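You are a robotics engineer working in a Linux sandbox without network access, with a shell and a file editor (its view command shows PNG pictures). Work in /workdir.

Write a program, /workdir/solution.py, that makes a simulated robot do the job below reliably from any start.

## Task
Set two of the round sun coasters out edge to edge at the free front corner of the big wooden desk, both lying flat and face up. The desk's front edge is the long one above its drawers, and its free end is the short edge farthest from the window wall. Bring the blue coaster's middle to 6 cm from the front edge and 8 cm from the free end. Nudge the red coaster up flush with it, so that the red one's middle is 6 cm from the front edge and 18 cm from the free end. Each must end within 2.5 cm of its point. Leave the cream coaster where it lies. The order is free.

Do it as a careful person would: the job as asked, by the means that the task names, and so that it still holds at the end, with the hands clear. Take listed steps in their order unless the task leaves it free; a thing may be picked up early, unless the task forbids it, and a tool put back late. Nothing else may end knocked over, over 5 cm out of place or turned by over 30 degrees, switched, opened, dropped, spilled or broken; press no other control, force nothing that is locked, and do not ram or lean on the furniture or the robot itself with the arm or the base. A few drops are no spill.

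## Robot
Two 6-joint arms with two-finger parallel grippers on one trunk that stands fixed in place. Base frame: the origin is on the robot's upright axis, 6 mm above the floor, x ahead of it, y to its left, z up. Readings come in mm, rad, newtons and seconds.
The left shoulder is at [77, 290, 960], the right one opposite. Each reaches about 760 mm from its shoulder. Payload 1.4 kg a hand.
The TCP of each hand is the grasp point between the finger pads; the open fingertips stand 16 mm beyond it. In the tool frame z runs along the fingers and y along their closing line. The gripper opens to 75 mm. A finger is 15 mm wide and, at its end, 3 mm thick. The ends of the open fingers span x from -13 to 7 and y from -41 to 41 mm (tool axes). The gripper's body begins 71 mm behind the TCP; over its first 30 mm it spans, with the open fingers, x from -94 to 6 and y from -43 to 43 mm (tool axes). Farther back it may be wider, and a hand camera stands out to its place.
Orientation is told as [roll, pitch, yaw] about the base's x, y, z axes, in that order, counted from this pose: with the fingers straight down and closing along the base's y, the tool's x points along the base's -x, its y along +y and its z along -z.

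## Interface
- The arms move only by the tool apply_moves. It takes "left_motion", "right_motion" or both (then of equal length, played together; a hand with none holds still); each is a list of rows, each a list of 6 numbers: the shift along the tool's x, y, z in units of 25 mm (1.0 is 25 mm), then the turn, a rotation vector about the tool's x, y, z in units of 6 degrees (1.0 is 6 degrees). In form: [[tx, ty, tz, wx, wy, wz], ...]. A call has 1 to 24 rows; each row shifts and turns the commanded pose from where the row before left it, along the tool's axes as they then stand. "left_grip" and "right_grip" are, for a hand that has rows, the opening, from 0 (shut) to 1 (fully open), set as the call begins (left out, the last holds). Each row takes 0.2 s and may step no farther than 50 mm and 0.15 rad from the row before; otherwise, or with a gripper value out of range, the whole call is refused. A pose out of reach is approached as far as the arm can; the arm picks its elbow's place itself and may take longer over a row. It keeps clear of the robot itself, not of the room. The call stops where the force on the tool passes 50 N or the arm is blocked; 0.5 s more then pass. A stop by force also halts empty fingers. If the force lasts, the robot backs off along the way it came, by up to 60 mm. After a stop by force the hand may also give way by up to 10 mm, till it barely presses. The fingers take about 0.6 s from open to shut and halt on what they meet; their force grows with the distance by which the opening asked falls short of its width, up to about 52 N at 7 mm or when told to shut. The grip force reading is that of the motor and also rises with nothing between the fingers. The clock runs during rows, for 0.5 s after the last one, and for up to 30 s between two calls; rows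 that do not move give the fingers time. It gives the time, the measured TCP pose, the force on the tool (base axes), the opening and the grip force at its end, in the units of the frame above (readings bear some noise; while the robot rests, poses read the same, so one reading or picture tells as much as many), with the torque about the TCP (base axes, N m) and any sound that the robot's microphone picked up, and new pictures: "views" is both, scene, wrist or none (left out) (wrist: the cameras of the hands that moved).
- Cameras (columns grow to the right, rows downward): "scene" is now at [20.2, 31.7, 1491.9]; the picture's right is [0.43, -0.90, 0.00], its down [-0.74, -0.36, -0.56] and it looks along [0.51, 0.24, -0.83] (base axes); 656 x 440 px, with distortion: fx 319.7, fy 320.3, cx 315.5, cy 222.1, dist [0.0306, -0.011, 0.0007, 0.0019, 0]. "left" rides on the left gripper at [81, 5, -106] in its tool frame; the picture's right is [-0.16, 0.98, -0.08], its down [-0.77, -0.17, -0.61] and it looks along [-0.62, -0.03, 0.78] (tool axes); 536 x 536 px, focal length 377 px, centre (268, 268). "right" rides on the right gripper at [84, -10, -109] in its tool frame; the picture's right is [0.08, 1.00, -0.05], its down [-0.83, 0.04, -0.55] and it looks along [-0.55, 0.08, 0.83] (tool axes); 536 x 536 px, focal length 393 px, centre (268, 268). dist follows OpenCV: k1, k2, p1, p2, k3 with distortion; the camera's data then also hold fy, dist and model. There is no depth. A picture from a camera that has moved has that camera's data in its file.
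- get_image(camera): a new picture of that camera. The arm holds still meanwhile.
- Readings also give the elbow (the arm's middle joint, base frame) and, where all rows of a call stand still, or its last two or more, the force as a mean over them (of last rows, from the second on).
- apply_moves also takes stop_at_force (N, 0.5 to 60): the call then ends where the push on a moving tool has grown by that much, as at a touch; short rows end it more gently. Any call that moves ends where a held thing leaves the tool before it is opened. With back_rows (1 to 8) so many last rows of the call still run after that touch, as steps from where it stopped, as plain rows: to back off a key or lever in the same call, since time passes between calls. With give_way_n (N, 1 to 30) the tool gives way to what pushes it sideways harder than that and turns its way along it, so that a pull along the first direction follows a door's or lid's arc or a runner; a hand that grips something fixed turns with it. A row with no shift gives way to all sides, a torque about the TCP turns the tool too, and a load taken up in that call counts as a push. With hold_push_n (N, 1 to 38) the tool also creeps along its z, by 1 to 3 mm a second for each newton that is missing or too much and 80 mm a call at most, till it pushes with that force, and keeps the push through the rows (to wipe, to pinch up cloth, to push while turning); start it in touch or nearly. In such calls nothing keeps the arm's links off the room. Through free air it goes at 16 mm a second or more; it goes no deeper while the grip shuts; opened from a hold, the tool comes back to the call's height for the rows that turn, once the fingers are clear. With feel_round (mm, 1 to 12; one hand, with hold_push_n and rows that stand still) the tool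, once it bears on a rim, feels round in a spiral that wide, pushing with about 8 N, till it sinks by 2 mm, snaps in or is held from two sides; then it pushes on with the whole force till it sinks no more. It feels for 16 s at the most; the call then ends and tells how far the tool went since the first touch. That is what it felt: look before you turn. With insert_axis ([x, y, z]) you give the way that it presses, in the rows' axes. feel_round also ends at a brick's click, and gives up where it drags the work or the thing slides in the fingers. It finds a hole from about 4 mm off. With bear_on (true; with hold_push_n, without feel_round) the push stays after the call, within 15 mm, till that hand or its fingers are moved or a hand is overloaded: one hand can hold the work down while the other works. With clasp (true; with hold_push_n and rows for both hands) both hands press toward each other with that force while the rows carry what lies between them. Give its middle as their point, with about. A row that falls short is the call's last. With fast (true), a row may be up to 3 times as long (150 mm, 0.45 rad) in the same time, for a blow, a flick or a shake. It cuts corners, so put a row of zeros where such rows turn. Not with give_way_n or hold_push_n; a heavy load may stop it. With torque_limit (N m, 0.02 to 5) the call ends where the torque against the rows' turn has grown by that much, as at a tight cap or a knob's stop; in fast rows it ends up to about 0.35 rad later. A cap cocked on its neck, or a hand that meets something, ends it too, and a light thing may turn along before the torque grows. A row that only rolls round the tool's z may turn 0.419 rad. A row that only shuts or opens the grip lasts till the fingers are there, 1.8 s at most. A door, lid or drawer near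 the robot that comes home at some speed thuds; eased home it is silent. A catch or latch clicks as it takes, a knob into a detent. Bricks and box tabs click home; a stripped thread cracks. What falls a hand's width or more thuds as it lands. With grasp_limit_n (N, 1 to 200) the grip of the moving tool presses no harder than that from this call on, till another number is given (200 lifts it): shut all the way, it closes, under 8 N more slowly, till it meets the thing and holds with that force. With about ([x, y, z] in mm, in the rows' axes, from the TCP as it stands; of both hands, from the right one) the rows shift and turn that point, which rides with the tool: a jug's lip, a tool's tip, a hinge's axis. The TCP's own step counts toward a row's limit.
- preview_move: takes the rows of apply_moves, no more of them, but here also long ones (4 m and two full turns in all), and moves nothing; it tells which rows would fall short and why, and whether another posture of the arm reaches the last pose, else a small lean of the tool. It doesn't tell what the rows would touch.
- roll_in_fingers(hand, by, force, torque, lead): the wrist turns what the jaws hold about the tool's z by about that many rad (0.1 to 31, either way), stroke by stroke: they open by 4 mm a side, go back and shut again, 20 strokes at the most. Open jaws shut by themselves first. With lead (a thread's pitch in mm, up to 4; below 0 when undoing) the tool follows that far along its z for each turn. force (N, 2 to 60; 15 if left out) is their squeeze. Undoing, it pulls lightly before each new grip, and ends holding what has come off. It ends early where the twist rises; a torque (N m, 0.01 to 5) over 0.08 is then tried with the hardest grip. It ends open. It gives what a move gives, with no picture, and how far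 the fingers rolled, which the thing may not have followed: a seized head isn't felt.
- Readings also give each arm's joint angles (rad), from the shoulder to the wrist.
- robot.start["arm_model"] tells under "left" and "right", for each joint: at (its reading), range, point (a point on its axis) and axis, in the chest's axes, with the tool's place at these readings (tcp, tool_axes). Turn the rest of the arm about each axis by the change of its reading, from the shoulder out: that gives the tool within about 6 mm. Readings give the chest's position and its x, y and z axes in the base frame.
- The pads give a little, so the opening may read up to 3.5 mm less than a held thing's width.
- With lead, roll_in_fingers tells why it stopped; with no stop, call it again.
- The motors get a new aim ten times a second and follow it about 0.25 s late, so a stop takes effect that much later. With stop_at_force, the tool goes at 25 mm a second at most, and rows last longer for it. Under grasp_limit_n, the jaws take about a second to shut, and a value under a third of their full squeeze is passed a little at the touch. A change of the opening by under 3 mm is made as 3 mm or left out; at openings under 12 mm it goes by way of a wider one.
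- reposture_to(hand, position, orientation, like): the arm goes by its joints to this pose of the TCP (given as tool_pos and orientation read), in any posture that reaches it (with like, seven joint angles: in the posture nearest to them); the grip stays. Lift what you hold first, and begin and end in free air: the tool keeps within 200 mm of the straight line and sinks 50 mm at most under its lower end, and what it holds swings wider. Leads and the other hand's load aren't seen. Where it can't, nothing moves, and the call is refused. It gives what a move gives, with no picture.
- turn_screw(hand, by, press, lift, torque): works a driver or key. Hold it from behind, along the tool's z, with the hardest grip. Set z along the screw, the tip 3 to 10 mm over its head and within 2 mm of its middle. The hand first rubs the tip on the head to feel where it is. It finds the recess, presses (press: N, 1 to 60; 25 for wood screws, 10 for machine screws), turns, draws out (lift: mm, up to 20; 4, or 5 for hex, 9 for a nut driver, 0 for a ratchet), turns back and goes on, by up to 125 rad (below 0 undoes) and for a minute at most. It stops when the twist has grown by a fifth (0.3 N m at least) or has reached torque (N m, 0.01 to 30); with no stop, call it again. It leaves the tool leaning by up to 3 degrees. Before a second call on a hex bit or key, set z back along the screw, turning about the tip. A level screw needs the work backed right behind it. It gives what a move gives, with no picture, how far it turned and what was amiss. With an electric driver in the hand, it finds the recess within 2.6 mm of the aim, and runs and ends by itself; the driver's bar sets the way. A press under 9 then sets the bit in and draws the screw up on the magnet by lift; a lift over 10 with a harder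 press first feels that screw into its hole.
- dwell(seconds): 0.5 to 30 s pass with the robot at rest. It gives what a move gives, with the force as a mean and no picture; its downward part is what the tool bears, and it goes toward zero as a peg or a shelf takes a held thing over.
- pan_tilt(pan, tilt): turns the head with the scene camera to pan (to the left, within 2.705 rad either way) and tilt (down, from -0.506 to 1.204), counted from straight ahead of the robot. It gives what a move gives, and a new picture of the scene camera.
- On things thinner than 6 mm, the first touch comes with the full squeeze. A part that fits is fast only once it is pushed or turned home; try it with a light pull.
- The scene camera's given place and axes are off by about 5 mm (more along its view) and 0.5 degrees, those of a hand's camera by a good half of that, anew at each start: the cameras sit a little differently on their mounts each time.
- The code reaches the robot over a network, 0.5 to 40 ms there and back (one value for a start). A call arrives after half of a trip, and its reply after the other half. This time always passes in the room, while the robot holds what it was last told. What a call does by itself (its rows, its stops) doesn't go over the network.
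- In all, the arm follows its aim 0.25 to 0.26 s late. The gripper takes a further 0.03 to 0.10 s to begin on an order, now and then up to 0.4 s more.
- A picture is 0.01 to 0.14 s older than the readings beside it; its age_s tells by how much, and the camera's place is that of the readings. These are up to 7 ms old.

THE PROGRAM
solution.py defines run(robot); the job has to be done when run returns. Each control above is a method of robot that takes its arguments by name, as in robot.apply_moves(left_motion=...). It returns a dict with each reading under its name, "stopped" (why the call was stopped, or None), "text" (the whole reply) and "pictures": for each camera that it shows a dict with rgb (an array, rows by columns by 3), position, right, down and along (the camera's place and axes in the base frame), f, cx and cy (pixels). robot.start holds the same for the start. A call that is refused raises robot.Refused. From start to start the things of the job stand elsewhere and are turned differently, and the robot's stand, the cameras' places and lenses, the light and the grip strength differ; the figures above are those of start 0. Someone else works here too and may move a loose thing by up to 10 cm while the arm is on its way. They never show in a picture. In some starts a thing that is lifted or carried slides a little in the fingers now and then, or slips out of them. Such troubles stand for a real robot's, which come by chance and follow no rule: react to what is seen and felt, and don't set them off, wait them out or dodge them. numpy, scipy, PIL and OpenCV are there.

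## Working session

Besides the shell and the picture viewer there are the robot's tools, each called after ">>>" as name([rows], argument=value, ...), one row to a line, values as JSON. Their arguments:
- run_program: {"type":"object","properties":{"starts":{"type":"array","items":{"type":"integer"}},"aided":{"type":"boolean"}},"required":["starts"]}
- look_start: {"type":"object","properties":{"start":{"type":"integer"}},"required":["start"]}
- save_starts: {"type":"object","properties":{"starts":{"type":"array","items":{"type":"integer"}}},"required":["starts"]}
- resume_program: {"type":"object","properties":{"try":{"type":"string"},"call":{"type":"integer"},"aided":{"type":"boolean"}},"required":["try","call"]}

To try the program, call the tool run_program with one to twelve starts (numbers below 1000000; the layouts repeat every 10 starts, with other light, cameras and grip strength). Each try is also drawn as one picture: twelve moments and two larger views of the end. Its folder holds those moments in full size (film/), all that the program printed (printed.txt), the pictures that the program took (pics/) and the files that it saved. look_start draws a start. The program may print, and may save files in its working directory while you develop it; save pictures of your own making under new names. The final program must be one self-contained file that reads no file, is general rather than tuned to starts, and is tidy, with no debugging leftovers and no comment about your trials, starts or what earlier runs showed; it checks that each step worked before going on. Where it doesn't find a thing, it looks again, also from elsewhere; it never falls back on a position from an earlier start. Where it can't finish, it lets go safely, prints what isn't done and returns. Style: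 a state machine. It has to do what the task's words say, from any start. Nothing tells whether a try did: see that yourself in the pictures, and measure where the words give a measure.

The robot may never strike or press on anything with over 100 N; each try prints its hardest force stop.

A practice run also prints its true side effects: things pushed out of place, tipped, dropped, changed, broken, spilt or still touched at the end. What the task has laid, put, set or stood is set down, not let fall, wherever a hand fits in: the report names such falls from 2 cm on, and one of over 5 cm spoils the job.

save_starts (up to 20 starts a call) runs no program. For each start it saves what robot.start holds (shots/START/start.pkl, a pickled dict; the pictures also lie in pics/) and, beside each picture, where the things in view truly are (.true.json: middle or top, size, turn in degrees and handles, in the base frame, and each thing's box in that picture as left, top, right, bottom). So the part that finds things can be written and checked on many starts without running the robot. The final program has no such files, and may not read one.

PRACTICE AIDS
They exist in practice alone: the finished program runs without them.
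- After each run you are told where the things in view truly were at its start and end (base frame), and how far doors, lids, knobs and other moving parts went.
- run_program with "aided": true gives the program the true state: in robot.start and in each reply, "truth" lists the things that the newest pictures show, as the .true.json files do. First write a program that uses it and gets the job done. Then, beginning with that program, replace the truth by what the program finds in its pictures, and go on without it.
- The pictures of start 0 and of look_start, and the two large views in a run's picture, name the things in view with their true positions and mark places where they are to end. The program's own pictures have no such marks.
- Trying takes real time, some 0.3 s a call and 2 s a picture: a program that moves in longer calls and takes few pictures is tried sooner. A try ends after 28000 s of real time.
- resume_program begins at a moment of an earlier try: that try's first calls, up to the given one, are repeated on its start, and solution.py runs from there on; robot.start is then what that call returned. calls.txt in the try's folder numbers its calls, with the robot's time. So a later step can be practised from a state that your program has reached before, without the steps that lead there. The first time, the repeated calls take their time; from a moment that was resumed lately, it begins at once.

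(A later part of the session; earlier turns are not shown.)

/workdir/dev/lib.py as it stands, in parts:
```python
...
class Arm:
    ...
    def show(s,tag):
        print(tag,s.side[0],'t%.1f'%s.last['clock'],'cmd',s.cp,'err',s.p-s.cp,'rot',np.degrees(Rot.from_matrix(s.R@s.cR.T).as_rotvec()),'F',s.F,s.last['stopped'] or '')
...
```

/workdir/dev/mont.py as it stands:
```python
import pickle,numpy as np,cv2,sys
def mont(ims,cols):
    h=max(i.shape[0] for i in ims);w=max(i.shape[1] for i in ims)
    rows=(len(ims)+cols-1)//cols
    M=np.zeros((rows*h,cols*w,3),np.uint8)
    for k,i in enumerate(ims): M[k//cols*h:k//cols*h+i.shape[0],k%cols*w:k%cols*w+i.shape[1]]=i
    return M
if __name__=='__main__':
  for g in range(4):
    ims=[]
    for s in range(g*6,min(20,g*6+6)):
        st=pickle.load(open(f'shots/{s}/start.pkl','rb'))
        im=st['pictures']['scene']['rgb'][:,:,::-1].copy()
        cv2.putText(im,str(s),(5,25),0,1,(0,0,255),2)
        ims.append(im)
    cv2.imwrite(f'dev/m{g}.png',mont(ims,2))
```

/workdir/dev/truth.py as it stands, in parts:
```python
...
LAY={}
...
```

View /workdir/dev/z.png

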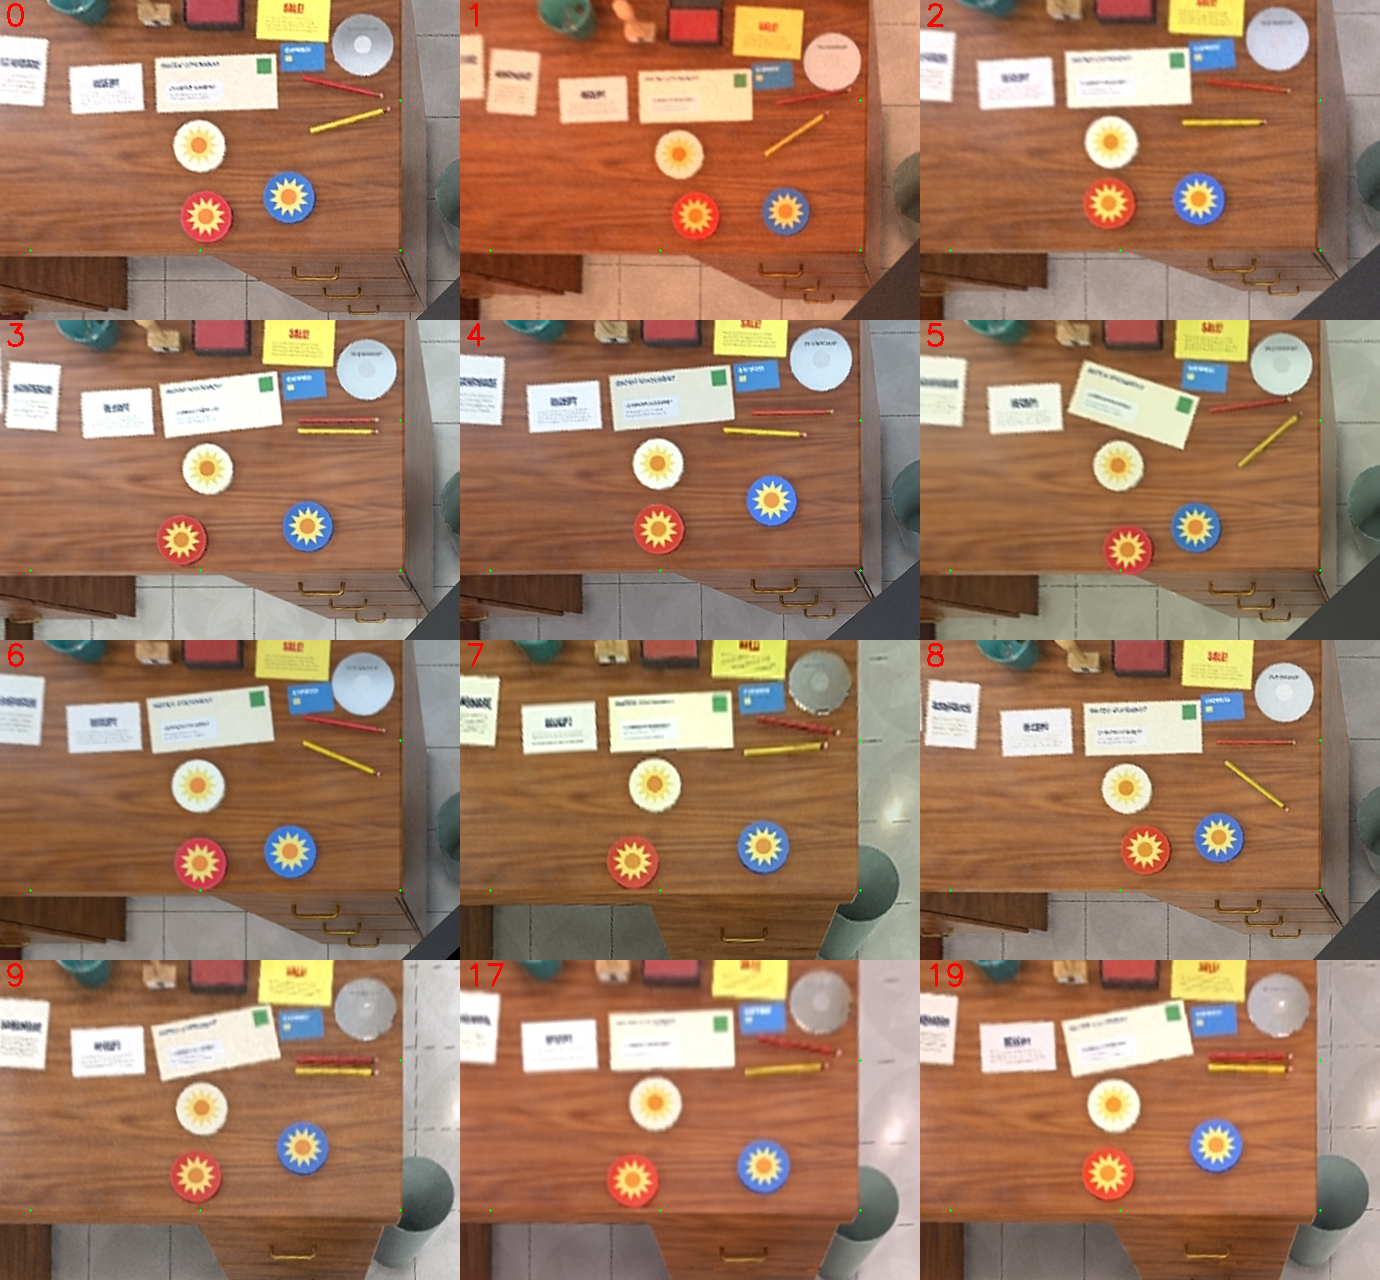

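```bash
cd /workdir; cat > dev/arm.py <<'E'
import numpy as np, cv2, pickle
from scipy.spatial.transform import Rotation
np.set_printoptions(precision=1,suppress=True,linewidth=200)
FINGERS_DOWN = np.diag([-1.0, 1.0, -1.0])
TIP = np.array([-3.0, 0.0, 16.0])
UP = np.array([0.0, 0.0, 1.0])
class Arm:
    def __init__(self, robot, side):
        self.robot, self.side = robot, side
        self.pivot = np.array(robot.start["arm_model"][side]["point"][0][:2])
        self.read(robot.start)
        self.aim, self.aim_axes = self.tip.copy(), self.axes.copy()
    def read(self, reply):
        self.axes = Rotation.from_euler("xyz", reply[self.side + "_orientation"]).as_matrix() @ FINGERS_DOWN
        self.tip = np.array(reply[self.side + "_tool_pos"]) + self.axes @ TIP
        self.force = np.array(reply[self.side + "_contact_force"])
        self.reply=reply
    def stretch(self, point):
        return np.linalg.norm(point[:2] - self.pivot)
    def attitude(self, point):
        dx, dy = point[:2] - self.pivot
        r = self.stretch(point)
        heading = np.arctan2(dy, dx) - np.arcsin(min(41 / r, 1))
        lean = np.radians(np.interp(r, [400, 600, 720], [12, 35, 52]))
        return Rotation.from_euler("ZYZ", [heading, -lean, -np.pi / 2]).as_matrix() @ FINGERS_DOWN
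    def rows(self, goal, step, axes=None):
        goal=np.array(goal,float)
        start = self.aim
        off0 = Rotation.from_matrix(self.attitude(start).T @ self.aim_axes).as_rotvec()
        off1 = np.zeros(3) if axes is None else Rotation.from_matrix(self.attitude(goal).T @ axes).as_rotvec()
        n = int(max(np.linalg.norm(goal - start) / step, np.linalg.norm(off1 - off0) / 0.1)) + 1
        while True:
            rows = []; p, R = start, self.aim_axes
            for t in np.arange(1, n + 1) / n:
                q = start + t * (goal - start)
                S = self.attitude(q) @ Rotation.from_rotvec(off0 + t * (off1 - off0)).as_matrix()
                rows.append(np.r_[R.T @ (q - S @ TIP - p + R @ TIP) / 25, Rotation.from_matrix(R.T @ S).as_rotvec(degrees=True) / 6])
                p, R = q, S
            rows = np.array(rows)
            if np.linalg.norm(rows[:, 3:], axis=1).max() < 1.3: break
            n += 1
        self.aim, self.aim_axes = p, R
        return rows.tolist()
    def move(self, goal, step=30, axes=None, tag=None, **kw):
        rows = self.rows(goal, step, axes)
        for i in range(0, len(rows), 24):
            r = self.robot.apply_moves(**{self.side + "_motion": rows[i:i + 24], self.side + "_grip": 0}, **kw)
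            self.read(r)
        if tag: print(tag, self.side[0], 't%.1f'%r['clock'], 'tip', self.tip, 'err', self.tip-self.aim, 'F', self.force, r['stopped'] or '')
        return r
E
cat > dev/e3.py <<'E'
def run(robot):
    L=Arm(robot,'left');R=Arm(robot,'right');P=[]
    park={L:np.array([260,470,980.]),R:np.array([220,-500,980.])}
    for a in(L,R):a.move(park[a],tag='park')
    r=robot.pan_tilt(pan=0.05,tilt=0.92)
    d=[t for t in r['truth'] if t['name']=='desk top'][0];y=np.radians(d['yaw']);k=d['size'][0]/1600
    eu=-np.array([np.cos(y),np.sin(y),0]);ev=np.array([-np.sin(y),np.cos(y),0]);C=np.array(d['top'])-eu*830*k-ev*400*k+7*UP
    def cs(r): return [np.array([*t['centre'][:2],C[2]]) for t in r['truth'] if t['name']=='coaster']
    def near(r,p): return min(cs(r),key=lambda c:np.linalg.norm(c-p))
    def snap(a,tag,c):
        r=robot.get_image(camera=a.side);c=near(r,c);P.append((tag,r['pictures'][a.side],c,a.tip.copy(),a.axes.copy()));print('   ',tag,'coaster',c,'tip-c',a.tip-c);return c
    def touch(a):
        for i in range(20):
            z=a.tip[2];a.move(a.aim-6*UP,tag='dn')
            if i and z-a.tip[2]<2:break
    def release(a):
        a.move(a.tip,axes=a.axes,tag='relax')
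    b,rd=sorted(cs(r),key=lambda c:c@(eu+ev))[:2]
    for c,g in((b,C+80*eu+60*ev),(rd,C+195*eu+60*ev)):
        a=min((L,R),key=lambda a:max(a.stretch(c),a.stretch(g)));A=a.attitude(c)
        print('==',a.side,a.stretch(c),a.stretch(g),g)
        a.move(c-A[:,2]*110+50*UP,axes=A,tag='h');snap(a,'h160',c)
        a.move(c-A[:,2]*60,axes=A,step=15,tag='h');c=snap(a,'h60',c)
        a.move(c+15*UP,axes=None,step=10,tag='h')
        touch(a);a.move(a.aim-4*UP,tag='press');c=snap(a,'touch',c);off=c-a.tip;off[2]=0
        for i in range(10):
            e=g-a.tip-off;e[2]=0;n=np.linalg.norm(e)
            if n<2.5:break
            a.move(a.aim+e*min(0.85,70/n),step=8,tag='drag %.0f'%n)
        c=snap(a,'end',a.tip);release(a);c=snap(a,'rel',c)
        a.move(a.aim+50*UP,tag='lift');c=snap(a,'lift',c);print('MISS',c-g)
        if g@eu-C@eu<100: bl=c
        else:
            n=(bl-c)/np.linalg.norm(bl-c);D=[t for t in r['truth'] if t['name']=='coaster'][0]['size'][0]
            s=c-n*(D/2+25);a.move(s+45*UP,tag='behind');a.move(s+10*UP,step=10,tag='h');touch(a)
            a.move(a.aim+4*UP,tag='ease')
            for i in range(12):
                a.move(a.aim+n*5,step=3,tag='nudge')
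                r=robot.get_image(camera='scene');c=near(r,c);b2=near(r,bl);print('    gap %.1f'%(np.linalg.norm(c-b2)-D),'blue moved',b2-bl,'tip to rim %.1f'%((c-a.tip)@n-D/2))
                if np.linalg.norm(b2-bl)>2:break
            release(a);a.move(a.aim+50*UP-15*n,tag='lift')
        a.move(a.aim+80*UP);a.move(park[a]);r=robot.get_image(camera='scene');P.append(('scene',r['pictures']['scene'],cs(r),None,None));print(cs(r))
    pickle.dump(P,open('pics.pkl','wb'))
    print('.\n'*900)
E
cat dev/arm.py dev/e3.py > solution.py; sed -i "s/    print('.\\\\n'\*900)/    print(' '*2500)/" solution.py; tail -2 solution.py
```

```text
    pickle.dump(P,open('pics.pkl','wb'))
    print(' '*2500)
```

>>> run_program(starts=[1,7,13], aided=true)

```text
start 1: the program ran to its end; ended at 77 s after 83 calls; force stops 0; side effects: none; picture: runs/005_start1/film.png
truly, at the start (base frame, mm): coaster middle [414.0, -57.0, 736.0], turned -144.0 degrees; desk top top [1084.0, 153.0, 733.0], turned -137.0 degrees; coaster middle [538.0, 74.0, 736.0], turned -146.0 degrees; blunt pencil middle [509.0, -177.0, 736.0], turned -102.0 degrees; blunt pencil middle [539.0, -254.0, 736.0], turned -126.0 degrees; old backup disc middle [556.0, -337.0, 734.0], turned -137.0 degrees; expired member card middle [624.0, -235.0, 733.0], turned -132.0 degrees; coaster middle [647.0, 8.0, 736.0], turned -137.0 degrees; top right desk drawer middle [498.0, -71.0, 575.0], slid to 0.0 (shut 0.0, open 284.0); junk postcard middle [690.0, -292.0, 733.0], turned -140.0 degrees; letter middle [707.0, -99.0, 734.0], turned -135.0 degrees
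truly, at the end (base frame, mm): coaster middle [344.0, -95.0, 736.0], turned -144.0 degrees; desk top top [1084.0, 153.0, 733.0], turned -137.0 degrees; coaster middle [415.0, -30.0, 736.0], turned -163.0 degrees
truly, parts that move: top right desk drawer slides from 0 (shut) to 284 (open) mm: 0 at the start, 0 to 0 on the way, 0 at the end; middle right desk drawer slides from 0 (shut) to 284 (open) mm: 0 at the start, 0 to 0 on the way, 0 at the end

start 7: the program ran to its end; ended at 83 s after 85 calls; force stops 0; side effects: none; picture: runs/005_start7/film.png
truly, at the start (base frame, mm): coaster middle [609.0, -81.0, 796.0], turned -104.0 degrees; desk top top [979.0, 567.0, 792.0], turned -93.0 degrees; coaster middle [596.0, 178.0, 796.0], turned -162.0 degrees
truly, at the end (base frame, mm): coaster middle [584.0, -196.0, 796.0], turned -115.0 degrees; desk top top [979.0, 567.0, 792.0], turned -93.0 degrees; coaster middle [593.0, -95.0, 796.0], turned 173.0 degrees
truly, parts that move: top right desk drawer slides from 0 (shut) to 308 (open) mm: 0 at the start, 0 to 0 on the way, 0 at the end; middle right desk drawer slides from 0 (shut) to 308 (open) mm: 0 at the start, 0 to 0 on the way, 0 at the end

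start 13: the program ran to its end; ended at 76 s after 77 calls; force stops 0; side effects: none; picture: runs/005_start13/film.png
truly, at the start (base frame, mm): coaster middle [474.0, 6.0, 770.0], turned 40.0 degrees; desk top top [1155.0, 209.0, 766.0], turned -137.0 degrees; coaster middle [640.0, 196.0, 770.0], turned 126.0 degrees; blunt pencil middle [565.0, -169.0, 770.0], turned -138.0 degrees; blunt pencil middle [580.0, -185.0, 770.0], turned -137.0 degrees; old backup disc middle [604.0, -304.0, 767.0], turned -137.0 degrees; top right desk drawer middle [543.0, -25.0, 601.0], slid to 0.0 (shut 0.0, open 297.0); expired member card middle [675.0, -197.0, 767.0], turned -132.0 degrees; coaster middle [698.0, 57.0, 770.0], turned -137.0 degrees
truly, at the end (base frame, mm): coaster middle [380.0, -46.0, 770.0], turned 28.0 degrees; desk top top [1155.0, 209.0, 766.0], turned -137.0 degrees; coaster middle [449.0, 23.0, 770.0], turned 100.0 degrees
truly, parts that move: top right desk drawer slides from 0 (shut) to 297 (open) mm: 0 at the start, 0 to 0 on the way, 0 at the end; middle right desk drawer slides from 0 (shut) to 297 (open) mm: 0 at the start, 0 to 0 on the way, 0 at the end
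```

```bash
cd /workdir; sed 's/  */ /g' runs/005_start7/printed.txt | cut -c1-120; for s in 1 13; do grep -E "coaster|MISS|gap|press" runs/005_start$s/printed.txt | sed 's/  */ /g' | grep -v h160| grep -v h60; done
```

```text
park l t5.3 tip [257.3 469.2 980.5] err [-2.7 -0.8 0.5] F [-2.1 -2. -2.9] 
park r t10.3 tip [ 218.5 -496.9 978.5] err [-1.5 3.1 -1.5] F [-0.5 1.8 -1.5] 
== right 591.068523946251 533.7622862458876 [ 583.3 -195. 799. ]
h r t15.5 tip [ 547.6 -104.5 941.2] err [-2.8 -4.7 0.9] F [-9.1 -3.8 -2.4] 
 h160 coaster [609. -81. 799.] tip-c [-61.4 -23.5 142.2]
h r t17.4 tip [578.6 -91.6 855.7] err [ 1.5 -0.4 6.9] F [-1.9 -0.8 1.9] 
 h60 coaster [609. -81. 799.] tip-c [-30.4 -10.6 56.7]
h r t19.0 tip [607.5 -83.4 815.8] err [-1.5 -2.4 1.8] F [-8.8 -3.7 1.5] 
dn r t19.7 tip [608.5 -81.6 810.6] err [-0.5 -0.6 2.6] F [-4.9 -2.3 2.1] 
dn r t20.4 tip [611.2 -80.6 807.7] err [2.2 0.4 5.7] F [-4.4 -0.3 1.8] 
dn r t21.1 tip [611.9 -81.1 803.6] err [ 2.9 -0.1 7.6] F [-0.3 0.6 1.4] 
dn r t21.8 tip [611.7 -81.4 796.1] err [ 2.7 -0.4 6.1] F [ 0.8 -0.2 2.3] 
dn r t22.6 tip [611.8 -81.1 792.1] err [ 2.8 -0.1 8.1] F [-0.5 -0.3 2.6] 
dn r t23.3 tip [613.2 -80.4 789.8] err [ 4.2 0.6 11.8] F [1.6 0.1 2.5] 
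dn r t24.0 tip [617.5 -79.4 789.3] err [ 8.5 1.6 17.3] F [-1.7 -1.2 4. ] 
press r t24.7 tip [620.2 -78.3 789. ] err [11.2 2.7 21. ] F [-3.8 -1.8 3.9] 
 touch coaster [616. -79. 799.] tip-c [ 4.2 0.7 -10. ]
drag 120 r t27.0 tip [ 609.3 -135.2 789. ] err [19.2 13.2 21. ] F [4.6 1.5 1.7] 
drag 63 r t28.9 tip [ 592.7 -187.2 789.3] err [21.1 11.4 21.3] F [5.3 2.9 2.5] 
drag 9 r t29.7 tip [ 588.5 -194.1 789.2] err [21.2 10.5 21.2] F [5.5 1.9 2.4] 
 end coaster [ 585. -192. 799.] tip-c [ 3.5 -2.1 -9.8]
relax r t30.6 tip [ 588.8 -191.7 789.6] err [0.3 2.4 0.4] F [-3. 0.4 1.9] 
 rel coaster [ 585. -192. 799.] tip-c [ 3.8 0.3 -9.4]
lift r t31.5 tip [ 584.6 -194.9 829.4] err [-3.9 -0.8 -9.8] F [ 2.2 0.1 -3.5] 
 lift coaster [ 585. -192. 799.] tip-c [-0.4 -2.9 30.4]
MISS [1.7 3. 0. ]
[array([ 585., -192., 799.]), array([596., 178., 799.])]
== left 549.7090139337357 651.7004140400742 [589.3 -80.1 799. ]
h l t39.9 tip [542.1 197.9 945.7] err [-2.5 4.1 0.7] F [1.1 0.4 1.1] 
 h160 coaster [596. 178. 799.] tip-c [-53.9 19.9 146.7]
h l t41.8 tip [570.1 188.7 857.5] err [2.1 2.1 6.1] F [-3.5 1.7 1. ] 
 h60 coaster [596. 178. 799.] tip-c [-25.9 10.7 58.5]
h l t43.4 tip [593.8 180.4 815.6] err [-2.2 2.4 1.6] F [-6.6 1.5 0.7] 
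dn l t44.1 tip [595.8 179.8 812. ] err [-0.2 1.8 4. ] F [-1.1 1.5 1.6] 
dn l t44.8 tip [598.6 179.3 809.4] err [2.6 1.3 7.4] F [-1.6 1.4 1.5] 
dn l t45.5 tip [598.1 179. 803.4] err [2.1 1. 7.4] F [0. 0.6 2.3] 
dn l t46.2 tip [601.7 178.1 803. ] err [ 5.7 0.1 13. ] F [-2. 0.6 2.9] 
press l t46.9 tip [604. 177.8 802.8] err [ 8. -0.2 16.8] F [-0.2 0. 3.8] 
 touch coaster [600. 177. 799.] tip-c [4. 0.8 3.8]
drag 257 l t49.3 tip [604.4 113. 803.3] err [11.3 5. 17.3] F [-4.8 3.3 2.9] 
drag 193 l t51.6 tip [600.8 43.4 804.2] err [11.7 5.2 18.2] F [-5.6 4.8 2.7] 
drag 123 l t53.9 tip [595.4 -29. 805.4] err [10.6 2.7 19.4] F [-6.3 5.4 3.6] 
drag 50 l t55.6 tip [594.6 -72.5 806.4] err [11.6 2. 20.4] F [-2.5 5.1 1.8] 
drag 7 l t56.4 tip [593.9 -79.5 806.9] err [11.9 0.8 20.9] F [ 1.5 -1.8 1.2] 
 end coaster [592. -75. 799.] tip-c [ 1.9 -4.5 7.9]
relax l t57.2 tip [595.3 -79. 809. ] err [1.5 0.5 2.1] F [-2.2 1.5 -0.3] 
 rel coaster [592. -75. 799.] tip-c [ 3.3 -4. 10. ]
lift l t58.1 tip [591.2 -78.3 845.2] err [ -2.6 1.2 -11.6] F [ 5.1 -4.4 -4. ] 
 lift coaster [592. -75. 799.] tip-c [-0.8 -3.3 46.2]
MISS [2.7 5.1 0. ]
behind l t59.2 tip [596.9 -0.4 834.9] err [ 0.4 -1.3 -9.1] F [ 7.9 -5.6 -1.7] 
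h l t60.5 tip [597.4 -1.4 817.5] err [ 0.9 -2.3 8.5] F [0.7 0.6 1.9] 
dn l t61.3 tip [596.9 -0.4 809.5] err [ 0.4 -1.2 6.5] F [-6. 2.9 2.4] 
dn l t62.0 tip [597.7 -1. 804.1] err [ 1.1 -1.9 7.1] F [ 1.8 -1.6 2.7] 
dn l t62.7 tip [598.1 -1.6 798.5] err [ 1.5 -2.5 7.5] F [-1.9 1.2 2.7] 
dn l t63.4 tip [598.1 -1.6 798. ] err [ 1.5 -2.5 13. ] F [-2.4 1. 3.9] 
ease l t64.1 tip [598.3 -1.5 798.6] err [ 1.7 -2.4 9.6] F [ 2. -2.6 3.2] 
nudge l t65.0 tip [596.7 -4. 798.6] err [0.4 0.1 9.6] F [-4. 1.3 3.1] 
 gap 15.2 blue moved [0. 0. 0.] tip to rim 20.1
nudge l t66.0 tip [597.9 -5.3 798.6] err [2. 3.8 9.6] F [-6.3 3.7 3.2] 
 gap 15.2 blue moved [0. 0. 0.] tip to rim 18.9
nudge l t66.9 tip [599.9 -9.7 801. ] err [ 4.2 4.4 12. ] F [-4.7 2.8 2.2] 
 gap 15.2 blue moved [0. 0. 0.] tip to rim 14.7
nudge l t67.8 tip [599.2 -10.9 798.5] err [3.9 8.2 9.5] F [-8.4 6.4 3.7] 
 gap 15.2 blue moved [0. 0. 0.] tip to rim 13.4
nudge l t68.8 tip [599.4 -12.3 798.4] err [ 4.3 11.8 9.4] F [-8.1 7. 3.5] 
 gap 15.2 blue moved [0. 0. 0.] tip to rim 12.0
nudge l t69.7 tip [598.8 -24.5 798.7] err [4.1 4.6 9.7] F [-5.8 3.8 3.5] 
 gap 15.2 blue moved [0. 0. 0.] tip to rim -0.2
nudge l t70.6 tip [599.1 -27.6 798.9] err [4.7 6.5 9.9] F [-3.6 3.8 3.6] 
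 gap 15.2 blue moved [0. 0. 0.] tip to rim -3.3
nudge l t71.5 tip [598.9 -33.3 800.9] err [ 4.7 5.7 11.9] F [-2. 2. 2.6] 
 gap 11.2 blue moved [0. 0. 0.] tip to rim -5.0
nudge l t72.5 tip [598.5 -37.4 800.5] err [ 4.6 6.7 11.5] F [-2.6 3.4 2.2] 
 gap 7.2 blue moved [0. 0. 0.] tip to rim -5.1
nudge l t73.4 tip [598.7 -42.4 801. ] err [ 5.1 6.7 12. ] F [1.2 0.4 1.6] 
 gap 2.2 blue moved [0. 0. 0.] tip to rim -5.1
nudge l t74.3 tip [598.6 -45.7 799.3] err [ 5.3 8.3 10.3] F [-4.6 5.2 2.3] 
 gap -0.8 blue moved [0. 0. 0.] tip to rim -5.4
nudge l t75.3 tip [599.3 -49.8 799.3] err [ 6.4 9.2 10.3] F [-5.4 6.5 2.9] 
 gap -0.6 blue moved [-1. -4. 0.] tip to rim -5.5
relax l t76.0 tip [600.3 -48.4 800. ] err [1. 1.4 0.7] F [-2. 1.4 1.7] 
lift l t76.9 tip [599. -34.5 838.2] err [ -1.2 0.3 -11. ] F [-1.9 0.3 -4.3] 
[array([ 584., -196., 799.]), array([593., -95., 799.])]
 
press r t22.6 tip [425. -48.3 737.1] err [11. 8.7 16.1] F [-3. -1.4 6. ] 
 touch coaster [425. -50. 740.] tip-c [ 0. 1.7 -2.9]
 end coaster [344. -94. 740.] tip-c [ 0.2 -0.9 -3.7]
 rel coaster [344. -94. 740.] tip-c [ 0.9 0.8 -2.6]
 lift coaster [344. -95. 740.] tip-c [-3.1 -1.9 42.6]
MISS [1.9 2.9 0. ]
press l t44.2 tip [545.2 70.9 740.4] err [ 7.2 -3.1 13.4] F [-4.8 2.7 3.5] 
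 touch coaster [546. 69. 740.] tip-c [-0.8 1.9 0.4]
 end coaster [427. -18. 740.] tip-c [-2.5 0.5 1.2]
 rel coaster [427. -18. 740.] tip-c [-1.1 0.4 2.2]
 lift coaster [427. -18. 740.] tip-c [-3.4 2.1 45.3]
MISS [0.8 1.4 0. ]
 gap 18.2 blue moved [0. 0. 0.] tip to rim 23.9
 gap 18.2 blue moved [0. 0. 0.] tip to rim 22.6
 gap 18.2 blue moved [0. 0. 0.] tip to rim 22.1
 gap 18.2 blue moved [0. 0. 0.] tip to rim 14.4
 gap 18.2 blue moved [0. 0. 0.] tip to rim 13.9
 gap 18.2 blue moved [0. 0. 0.] tip to rim 9.4
 gap 18.2 blue moved [0. 0. 0.] tip to rim 4.7
 gap 15.4 blue moved [0. 0. 0.] tip to rim 4.1
 gap 12.6 blue moved [0. 0. 0.] tip to rim 4.8
 gap 5.5 blue moved [0. 0. 0.] tip to rim 5.2
 gap 5.5 blue moved [0. 0. 0.] tip to rim 4.7
 gap 2.0 blue moved [0. 0. 0.] tip to rim 3.2
press l t20.9 tip [475.9 5.3 784.2] err [ 1.9 -0.7 12.2] F [-6.3 4.9 6.5] 
 touch coaster [477. 4. 773.] tip-c [-1.1 1.3 11.2]
 end coaster [380. -46. 773.] tip-c [-4.8 -7.9 11.5]
 rel coaster [380. -46. 773.] tip-c [-3. -6.7 12.2]
 lift coaster [380. -46. 773.] tip-c [-8.1 -7. 54.2]
MISS [5.4 7.8 0. ]
press l t42.2 tip [644.7 195.8 787.8] err [ 4.7 -0.2 15.8] F [-4.3 2. 2.8] 
 touch coaster [645. 195. 773.] tip-c [-0.3 0.8 14.8]
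 end coaster [460. 37. 773.] tip-c [ -1.4 -11.2 11. ]
 rel coaster [459. 36. 773.] tip-c [ 0.1 -9. 11.9]
 lift coaster [459. 36. 773.] tip-c [-3.2 -9.2 54.1]
MISS [ 0.3 11.4 0. ]
 gap 13.9 blue moved [0. 0. 0.] tip to rim 24.3
 gap 13.9 blue moved [0. 0. 0.] tip to rim 23.2
 gap 13.9 blue moved [0. 0. 0.] tip to rim 22.3
 gap 13.9 blue moved [0. 0. 0.] tip to rim 21.8
 gap 13.9 blue moved [0. 0. 0.] tip to rim 17.6
 gap 13.9 blue moved [0. 0. 0.] tip to rim 16.9
 gap 13.9 blue moved [0. 0. 0.] tip to rim 11.0
 gap 13.9 blue moved [0. 0. 0.] tip to rim 5.9
 gap 13.9 blue moved [0. 0. 0.] tip to rim -0.2
 gap 13.9 blue moved [0. 0. 0.] tip to rim -4.2
 gap 5.4 blue moved [0. 0. 0.] tip to rim -4.9
 gap -1.7 blue moved [0. 0. 0.] tip to rim -5.1
```

```bash
cd /workdir; python3 -c "
import cv2,numpy as np,sys,pickle
sys.path.insert(0,'dev')
from mont import mont
ims=[]
for s in (1,7,13):
  P=pickle.load(open(f'runs/005_start{s}/pics.pkl','rb'))
  for i in (0,1,7,8,9):ims.append(cv2.resize(P[i][1]['rgb'][:,:,::-1],(268,268),interpolation=cv2.INTER_AREA))
cv2.imwrite('dev/z.png',mont(ims,5))"
```

```text
(no output)
```

View /workdir/dev/z.png

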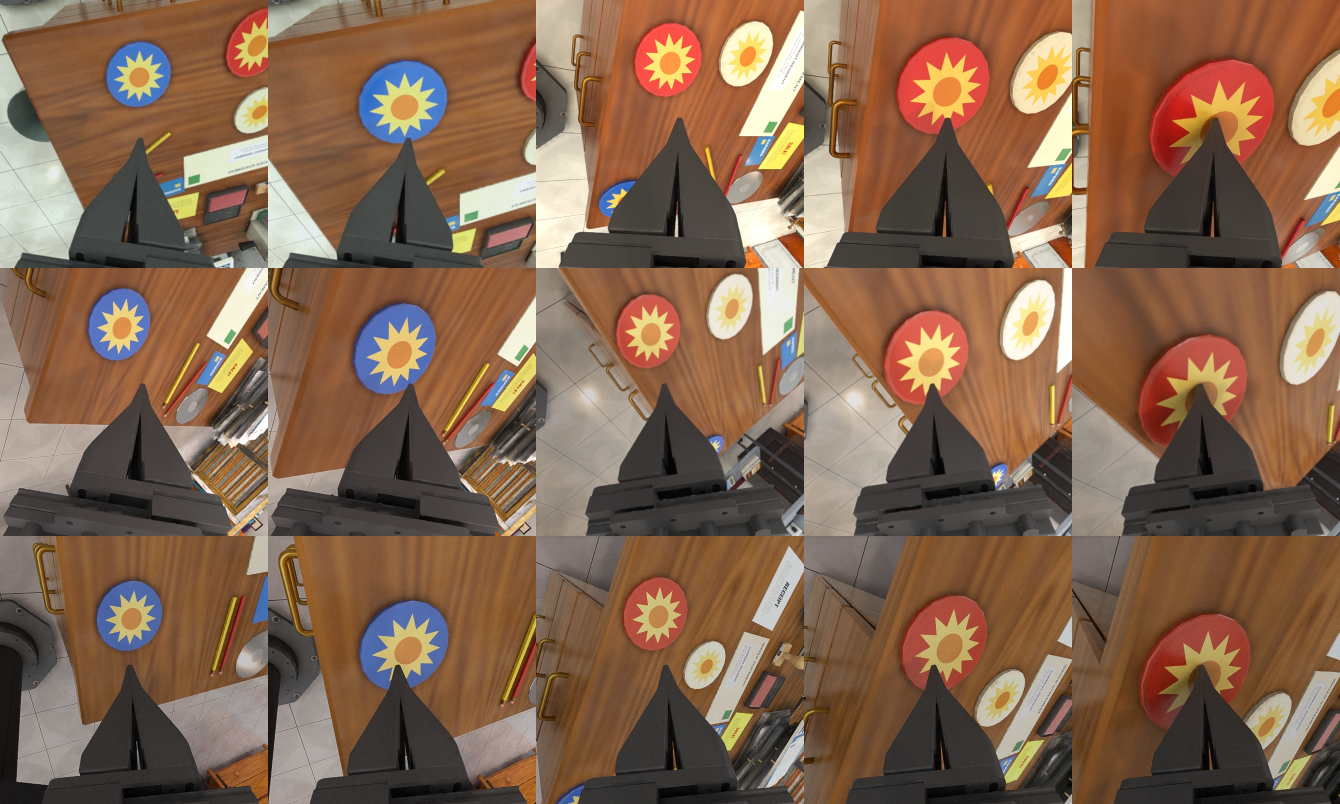

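```bash
cd /workdir; ls runs/005_start7/film; python3 -c "
import cv2,numpy as np,sys,glob
sys.path.insert(0,'dev')
from mont import mont
ims=[]
for s in (1,7,13):
  F=sorted(glob.glob(f'runs/005_start{s}/film/*.png'))
  for i in (2,3,6,7,9):
    im=cv2.imread(F[i]);h,w=im.shape[:2];ims.append(cv2.resize(im[int(h*.2):int(h*.8),int(w*.52-h*.3):int(w*.52+h*.3)],(268,268)))
cv2.imwrite('dev/z.png',mont(ims,5))"
```

```text
00_0s.png
01_11s.png
02_29s.png
03_37s.png
04_54s.png
05_65s.png
06_67s.png
07_69s.png
08_72s.png
09_73s.png
10_83s.png
11_83s.png
```

View /workdir/dev/z.png

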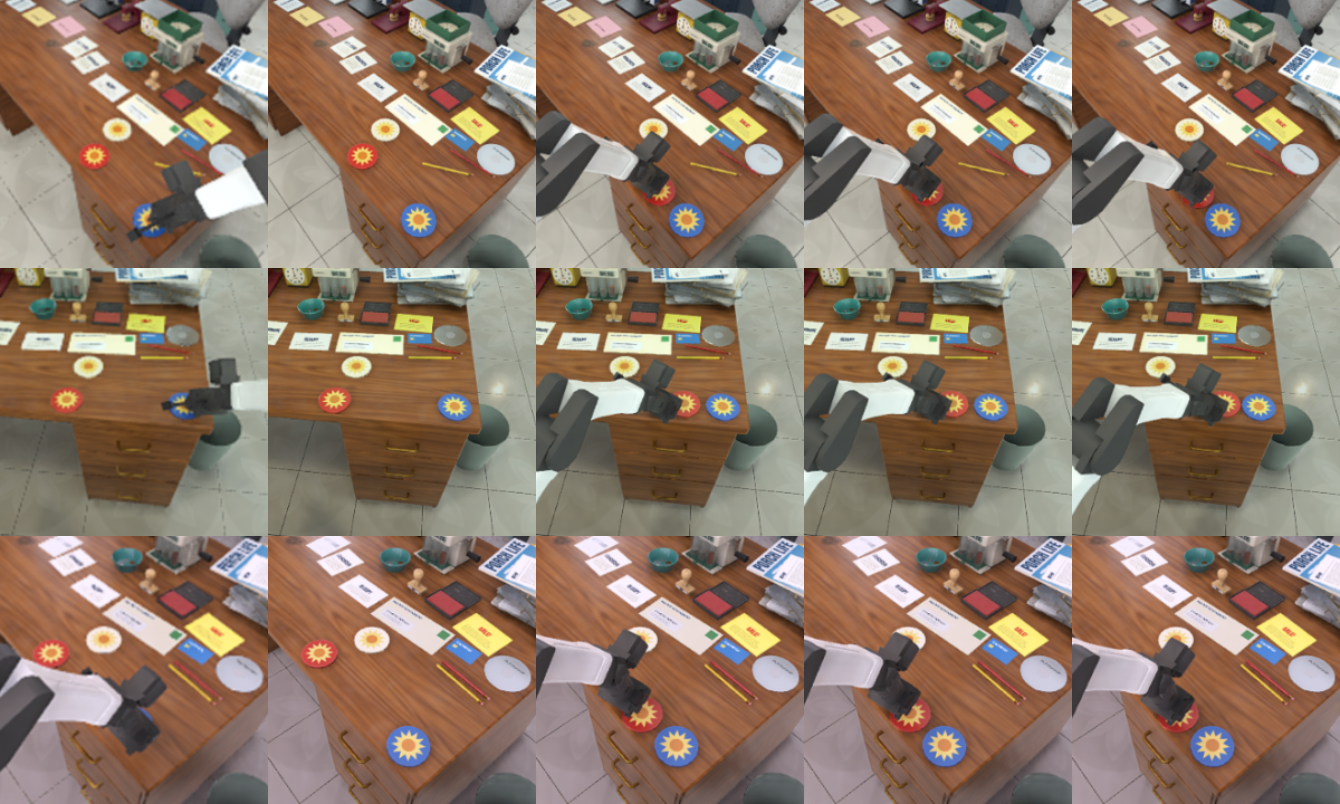

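```bash
cd /workdir; cat > dev/vision.py <<'E'
import cv2
import numpy as np
from scipy import ndimage, signal
from dataclasses import dataclass
NOMINAL_RADIUS = 50.0
COASTER_THICKNESS = 7.0
DESK_TOP_THICKNESS = 30.0
UP = np.array([0.0, 0.0, 1.0])
#---BEGIN
# ---------------------------------------------------------------- seeing

def unit(vector):
    return vector / max(np.linalg.norm(vector), 1e-9)


def level(vector):
    """The horizontal part of a vector."""
    return vector * [1.0, 1.0, 0.0]


def log_colour(rgb):
    """Colours on a scale on which light and colour cast only add a constant."""
    return np.log(rgb + 12.0)


def project(picture, points):
    """Pixel columns and rows of points in the base frame, and which of them are in view."""
    axes = np.array([picture["right"], picture["down"], picture["along"]])
    local = (points - np.asarray(picture["position"])) @ axes.T
    depth = np.maximum(local[..., 2], 1.0)
    x, y = local[..., 0] / depth, local[..., 1] / depth
    k1, k2, p1, p2, k3 = picture.get("dist", np.zeros(5))
    r2 = np.minimum(x * x + y * y, 3.0)
    gain = 1 + r2 * (k1 + r2 * (k2 + r2 * k3))
    fx, fy = picture["f"], picture.get("fy", picture["f"])
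    column = picture["cx"] + fx * (x * gain + 2 * p1 * x * y + p2 * (r2 + 2 * x * x))
    row = picture["cy"] + fy * (y * gain + p1 * (r2 + 2 * y * y) + 2 * p2 * x * y)
    height, width = picture["rgb"].shape[:2]
    seen = (r2 < 3) & (column >= 0) & (column <= width - 1) & (row >= 0) & (row <= height - 1)
    return column.astype(np.float32), row.astype(np.float32), seen


class TopView:
    """A picture redrawn to scale on the level plane through origin.

    Its coordinate a runs along heading, and b to the right of that.
    """

    def __init__(self, picture, origin, heading, a_range, b_range, pitch=2.0):
        self.origin, self.pitch = origin, pitch
        self.axes = np.array([[np.cos(heading), np.sin(heading), 0.0],
                              [np.sin(heading), -np.cos(heading), 0.0]])
        self.a = np.arange(a_range[0], a_range[1] + pitch / 2, pitch)
        self.b = np.arange(b_range[0], b_range[1] + pitch / 2, pitch)
        self.points = origin + np.dstack(np.meshgrid(self.a, self.b)) @ self.axes
        column, row, self.seen = project(picture, self.points)
        source = cv2.GaussianBlur(picture["rgb"].astype(np.float32), (0, 0), 0.5)
        self.rgb = cv2.remap(source, column, row, cv2.INTER_LINEAR, borderMode=cv2.BORDER_REPLICATE)
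        self.log = log_colour(self.rgb)

    @classmethod
    def around(cls, picture, middle, reach, pitch=2.0):
        return cls(picture, middle, 0.0, (-reach, reach), (-reach, reach), pitch)

    def distance_to(self, point):
        return np.linalg.norm(level(self.points - point), axis=2)

    def on_circle(self, layer, radius, count=12):
        """For every cell, the layer's values at points spread round a circle about it."""
        angles = np.linspace(0, 2 * np.pi, count, endpoint=False)
        shifts = np.rint(radius / self.pitch * np.c_[np.cos(angles), np.sin(angles)]).astype(int)
        return np.array([np.roll(layer, shift, axis=(0, 1)) for shift in shifts])


@dataclass
class Coaster:
    middle: np.ndarray  # of the upper face
    radius: float


# Weights on log colours that rise from the sun's yellow, and from wood, to a coaster's border.
BORDER_HUE = {"blue": np.array([-0.6, 0.0, 0.6]), "red": np.array([0.8, -1.0, 0.2])}
# The colour channel in which the whole sun is brighter than the border.
SUN_CHANNEL = {"blue": 0, "red": 1}


def find_sun(picture, colour, near, reach):
    """Rough place and size of an orange disc in a yellow star on a border of this colour."""
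    view = TopView.around(picture, near, reach + 1.4 * NOMINAL_RADIUS)
    smooth = cv2.GaussianBlur(view.log, (0, 0), 0.8)
    green, hue = smooth[..., 1], (smooth @ BORDER_HUE[colour]).astype(np.float32)
    best, found = 1.0, None
    for radius in NOMINAL_RADIUS * np.geomspace(0.72, 1.4, 9):
        star = np.sort(view.on_circle(green, 0.44 * radius), axis=0)[1] - green
        border = np.sort(view.on_circle(hue, 0.88 * radius), axis=0)[2]
        border -= view.on_circle(hue, 0.44 * radius).mean(axis=0)
        whole = view.on_circle(view.seen, 0.85 * radius).all(axis=0)
        score = np.minimum(star / 0.08, 2.0) * np.maximum(border / 0.5, 0.0) * whole
        if score.max() > best:
            best = score.max()
            found = Coaster(view.points[np.unravel_index(score.argmax(), score.shape)], radius)
    DEBUG['sun']=best
    return found


def centre_on_sun(picture, colour, coaster):
    """The centre of gravity of the sun that lies about there."""
    view = TopView.around(picture, coaster.middle, 1.5 * coaster.radius, pitch=1.0)
    layer, middle = view.rgb[..., SUN_CHANNEL[colour]], coaster.middle
    for _ in range(6):
        distance = view.distance_to(middle) / coaster.radius
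        dark = np.median(layer[(distance > 0.8) & (distance < 0.9)])
        bright = np.median(layer[(distance > 0.38) & (distance < 0.5)])
        weight = np.clip(2 * (layer - dark) / max(bright - dark, 1.0) - 0.5, 0, 1)
        weight[distance < 0.42] = 1
        weight[distance > 0.85] = 0
        middle = np.tensordot(weight, view.points, 2) / weight.sum(dtype=float)
    return middle


def measure_radius(picture, colour, coaster):
    """Half the coaster's width across the line of sight, where its side wall does not show."""
    sight = coaster.middle - picture["position"]
    fan = np.arctan2(sight[1], sight[0]) + np.radians(np.linspace(60, 120, 21))
    angles = np.r_[fan, fan + np.pi]
    radii = coaster.radius * np.linspace(0.8, 1.25, 136)
    spokes = np.c_[np.cos(angles), np.sin(angles), np.zeros_like(angles)]
    column, row, _ = project(picture, coaster.middle + spokes[:, None] * radii[:, None])
    rgb = cv2.remap(picture["rgb"].astype(np.float32), column, row, cv2.INTER_LINEAR,
                    borderMode=cv2.BORDER_REPLICATE)
    border = np.median(rgb[:, 20:35], axis=(0, 1))
    wood = unit(np.median(rgb[:, -20:], axis=(0, 1)))
    slope = ndimage.gaussian_filter1d(rgb @ (border - wood * (border @ wood)), 6, axis=1, order=1)
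    rim = radii[slope.argmin(axis=1)]
    return float(np.median(rim.reshape(2, -1).mean(axis=0)))


def find_coaster(picture, colour, near, reach):
    """The face-up coaster of this colour as it would lie on the level of near, or None."""
    coaster = find_sun(picture, colour, near, reach)
    if coaster is not None:
        for _ in range(2):
            coaster.middle = centre_on_sun(picture, colour, coaster)
            coaster.radius = measure_radius(picture, colour, coaster)
    return coaster


def place_by_size(picture, coaster, radius):
    """The point on the line of sight at which the coaster has this radius."""
    eye = np.asarray(picture["position"])
    return eye + (coaster.middle - eye) * radius / coaster.radius


def find_under_finger(picture, colour, tip, radius):
    """The middle of the coaster that the fingertip stands on, from its border alone, or None."""
    view = TopView.around(picture, tip, 2 * radius, pitch=1.0)
    smooth = cv2.GaussianBlur(view.log, (0, 0), 1.0)
    hue = (smooth @ BORDER_HUE[colour]).astype(np.float32)
    inner, outer, star, beyond = (view.on_circle(hue, share * radius, 36)
                                  for share in (0.82, 0.96, 0.42, 1.18))
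    contrast = np.minimum(inner, outer) - np.maximum(star, beyond)
    score = cv2.GaussianBlur(np.clip(contrast / 0.25, 0, 1).mean(axis=0), (0, 0), 1.5)
    score[view.distance_to(tip) > 0.8 * radius] = 0
    DEBUG['under']=score.max()
    if score.max() < 0.35:
        return None
    return view.points[np.unravel_index(score.argmax(), score.shape)]
#---END
DEBUG={}
E
cat > dev/t1.py <<'E'
import pickle,numpy as np,time
from truth import LAY
from vision import *
np.set_printoptions(precision=1,suppress=True,linewidth=200)
for s in [0,1,2,3,4,5,6,7,8,9,17,19]:
    l=LAY[s%10]
    p=pickle.load(open(f'../runs/004_start{s}/park.pkl','rb'))[0];o=f'{s} D={l["D"]}'
    for c in('blue','red'):
        t=time.time();f=find_coaster(p,c,np.array([550,0,l['z']+7.]),400);t=time.time()-t
        o+=f" | {c} {DEBUG['sun']:.1f} "+(f"{f.middle[:2]-l[c]} D {2*f.radius:.1f}" if f else 'None')
    print(o,'%.1fs'%t)
for s in(1,7,13):
    l=LAY[s%10];P=pickle.load(open(f'../runs/005_start{s}/pics.pkl','rb'))
    for i,(tag,p,c,tip,ax) in enumerate(P):
        col='blue' if i<7 else 'red'
        if tag in('h160','h60','lift'):
            f=find_coaster(p,col,c,130);print(s,col,tag,'%.1f'%DEBUG['sun'],None if f is None else (place_by_size(p,f,l['D']/2)-c))
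        elif tag in('touch','end'):
            f=find_under_finger(p,col,tip,l['D']/2);print(s,col,tag,'%.2f'%DEBUG['under'],None if f is None else (f-c,f-tip))
E
cd dev; python3 t1.py
```

```text
0 D=103.0 | blue 3.1 [-4.  -2.5] D 100.4 | red 3.1 [-4.1 -3.7] D 95.1 0.3s
1 D=95.0 | blue 2.6 [-12.7  -4.5] D 94.1 | red 3.1 [-11.5  -7.4] D 87.7 0.3s
2 D=101.0 | blue 3.2 [7.2 2. ] D 100.9 | red 2.5 [8.7 3.8] D 93.1 0.3s
3 D=100.0 | blue 3.3 [-7.4 -6.9] D 97.5 | red 2.7 [-7.8 -7. ] D 91.9 0.3s
4 D=100.0 | blue 3.6 [ 3.  -6.6] D 98.3 | red 3.0 [-0.  -6.1] D 91.8 0.3s
5 D=99.0 | blue 3.5 [-2.2 -2.5] D 96.9 | red 2.9 [-2.8 -3.9] D 95.5 0.3s
6 D=103.0 | blue 3.5 [-4. -2.] D 101.8 | red 3.3 [-2.7 -1.6] D 99.6 0.3s
7 D=102.0 | blue 3.0 [-0.1  0.8] D 100.4 | red 2.4 [-1.8  2. ] D 100.6 0.3s
8 D=97.0 | blue 3.1 [ 0.9 -2.9] D 95.6 | red 2.6 [ 2.3 -3.3] D 90.2 0.3s
9 D=104.0 | blue 2.8 [-9.8 -8.9] D 101.2 | red 2.5 [ -8.2 -12. ] D 100.8 0.3s
17 D=102.0 | blue 2.7 [ 0.1 -0.1] D 102.2 | red 2.7 [0.5 1.6] D 100.4 0.3s
19 D=104.0 | blue 2.9 [-3.6  3.3] D 102.3 | red 2.9 [-2.2  3.1] D 99.2 0.3s
1 blue h160 3.5 [-1.3 -5.5 -8.2]
1 blue h60 3.4 [ 0.6 -5.  -7.8]
1 blue touch 0.69 (array([-3. , -2.3, -2.9]), array([-3., -4.,  0.]))
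1 blue end 0.69 (array([-2.8, -5.9, -3.7]), array([-3., -5.,  0.]))
1 blue lift 3.6 [-0.6 -5.  -6.7]
1 red h160 3.4 [ 0.7 -2.4  6.3]
1 red h60 3.0 [-0.5 -0.1  5.4]
1 red touch 0.76 (array([ 0.2, -4.1,  0.4]), array([ 1., -6.,  0.]))
1 red end 0.77 (array([-3.5, -5.5,  1.2]), array([-1., -6.,  0.]))
1 red lift 3.1 [1.  0.5 7.6]
7 blue h160 3.3 [ -9.7  -0.3 -19.5]
7 blue h60 3.3 [ -4.5   0.3 -17.7]
7 blue touch 0.46 (array([ -2.8,   0.7, -10. ]), array([-7.,  0.,  0.]))
7 blue end 0.52 (array([-5.5,  0.9, -9.8]), array([-9.,  3.,  0.]))
7 blue lift 3.2 [ -4.3   2.8 -12.7]
7 red h160 2.4 [ 5.7  2.5 -2.2]
7 red h60 2.3 [ 3.7 -2.  -2.5]
7 red touch 0.55 (array([-1. , -3.2,  3.8]), array([-5., -4.,  0.]))
7 red end 0.60 (array([-5.1, -4.5,  7.9]), array([-7.,  0.,  0.]))
7 red lift 1.7 [-0.4 -7.9  2.5]
13 blue h160 2.9 [ 10.  -23.9  10.8]
13 blue h60 2.8 [  3.4 -20.4  10.3]
13 blue touch 0.71 (array([ -2.1, -16.7,  11.2]), array([ -1., -18.,   0.]))
13 blue end 0.73 (array([ -5.8, -21.9,  11.5]), array([ -1., -14.,   0.]))
13 blue lift 3.0 [  0.5 -22.9   7.8]
13 red h160 2.4 [13.9 -8.3 16.3]
13 red h60 2.1 [ 5.9 -6.3 15.6]
13 red touch 0.69 (array([ 0.7, -6.2, 14.8]), array([ 1., -7.,  0.]))
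13 red end 0.71 (array([ -3.4, -18.2,  11. ]), array([-2., -7.,  0.]))
13 red lift 2.3 [  3.6 -16.6   7.9]
```

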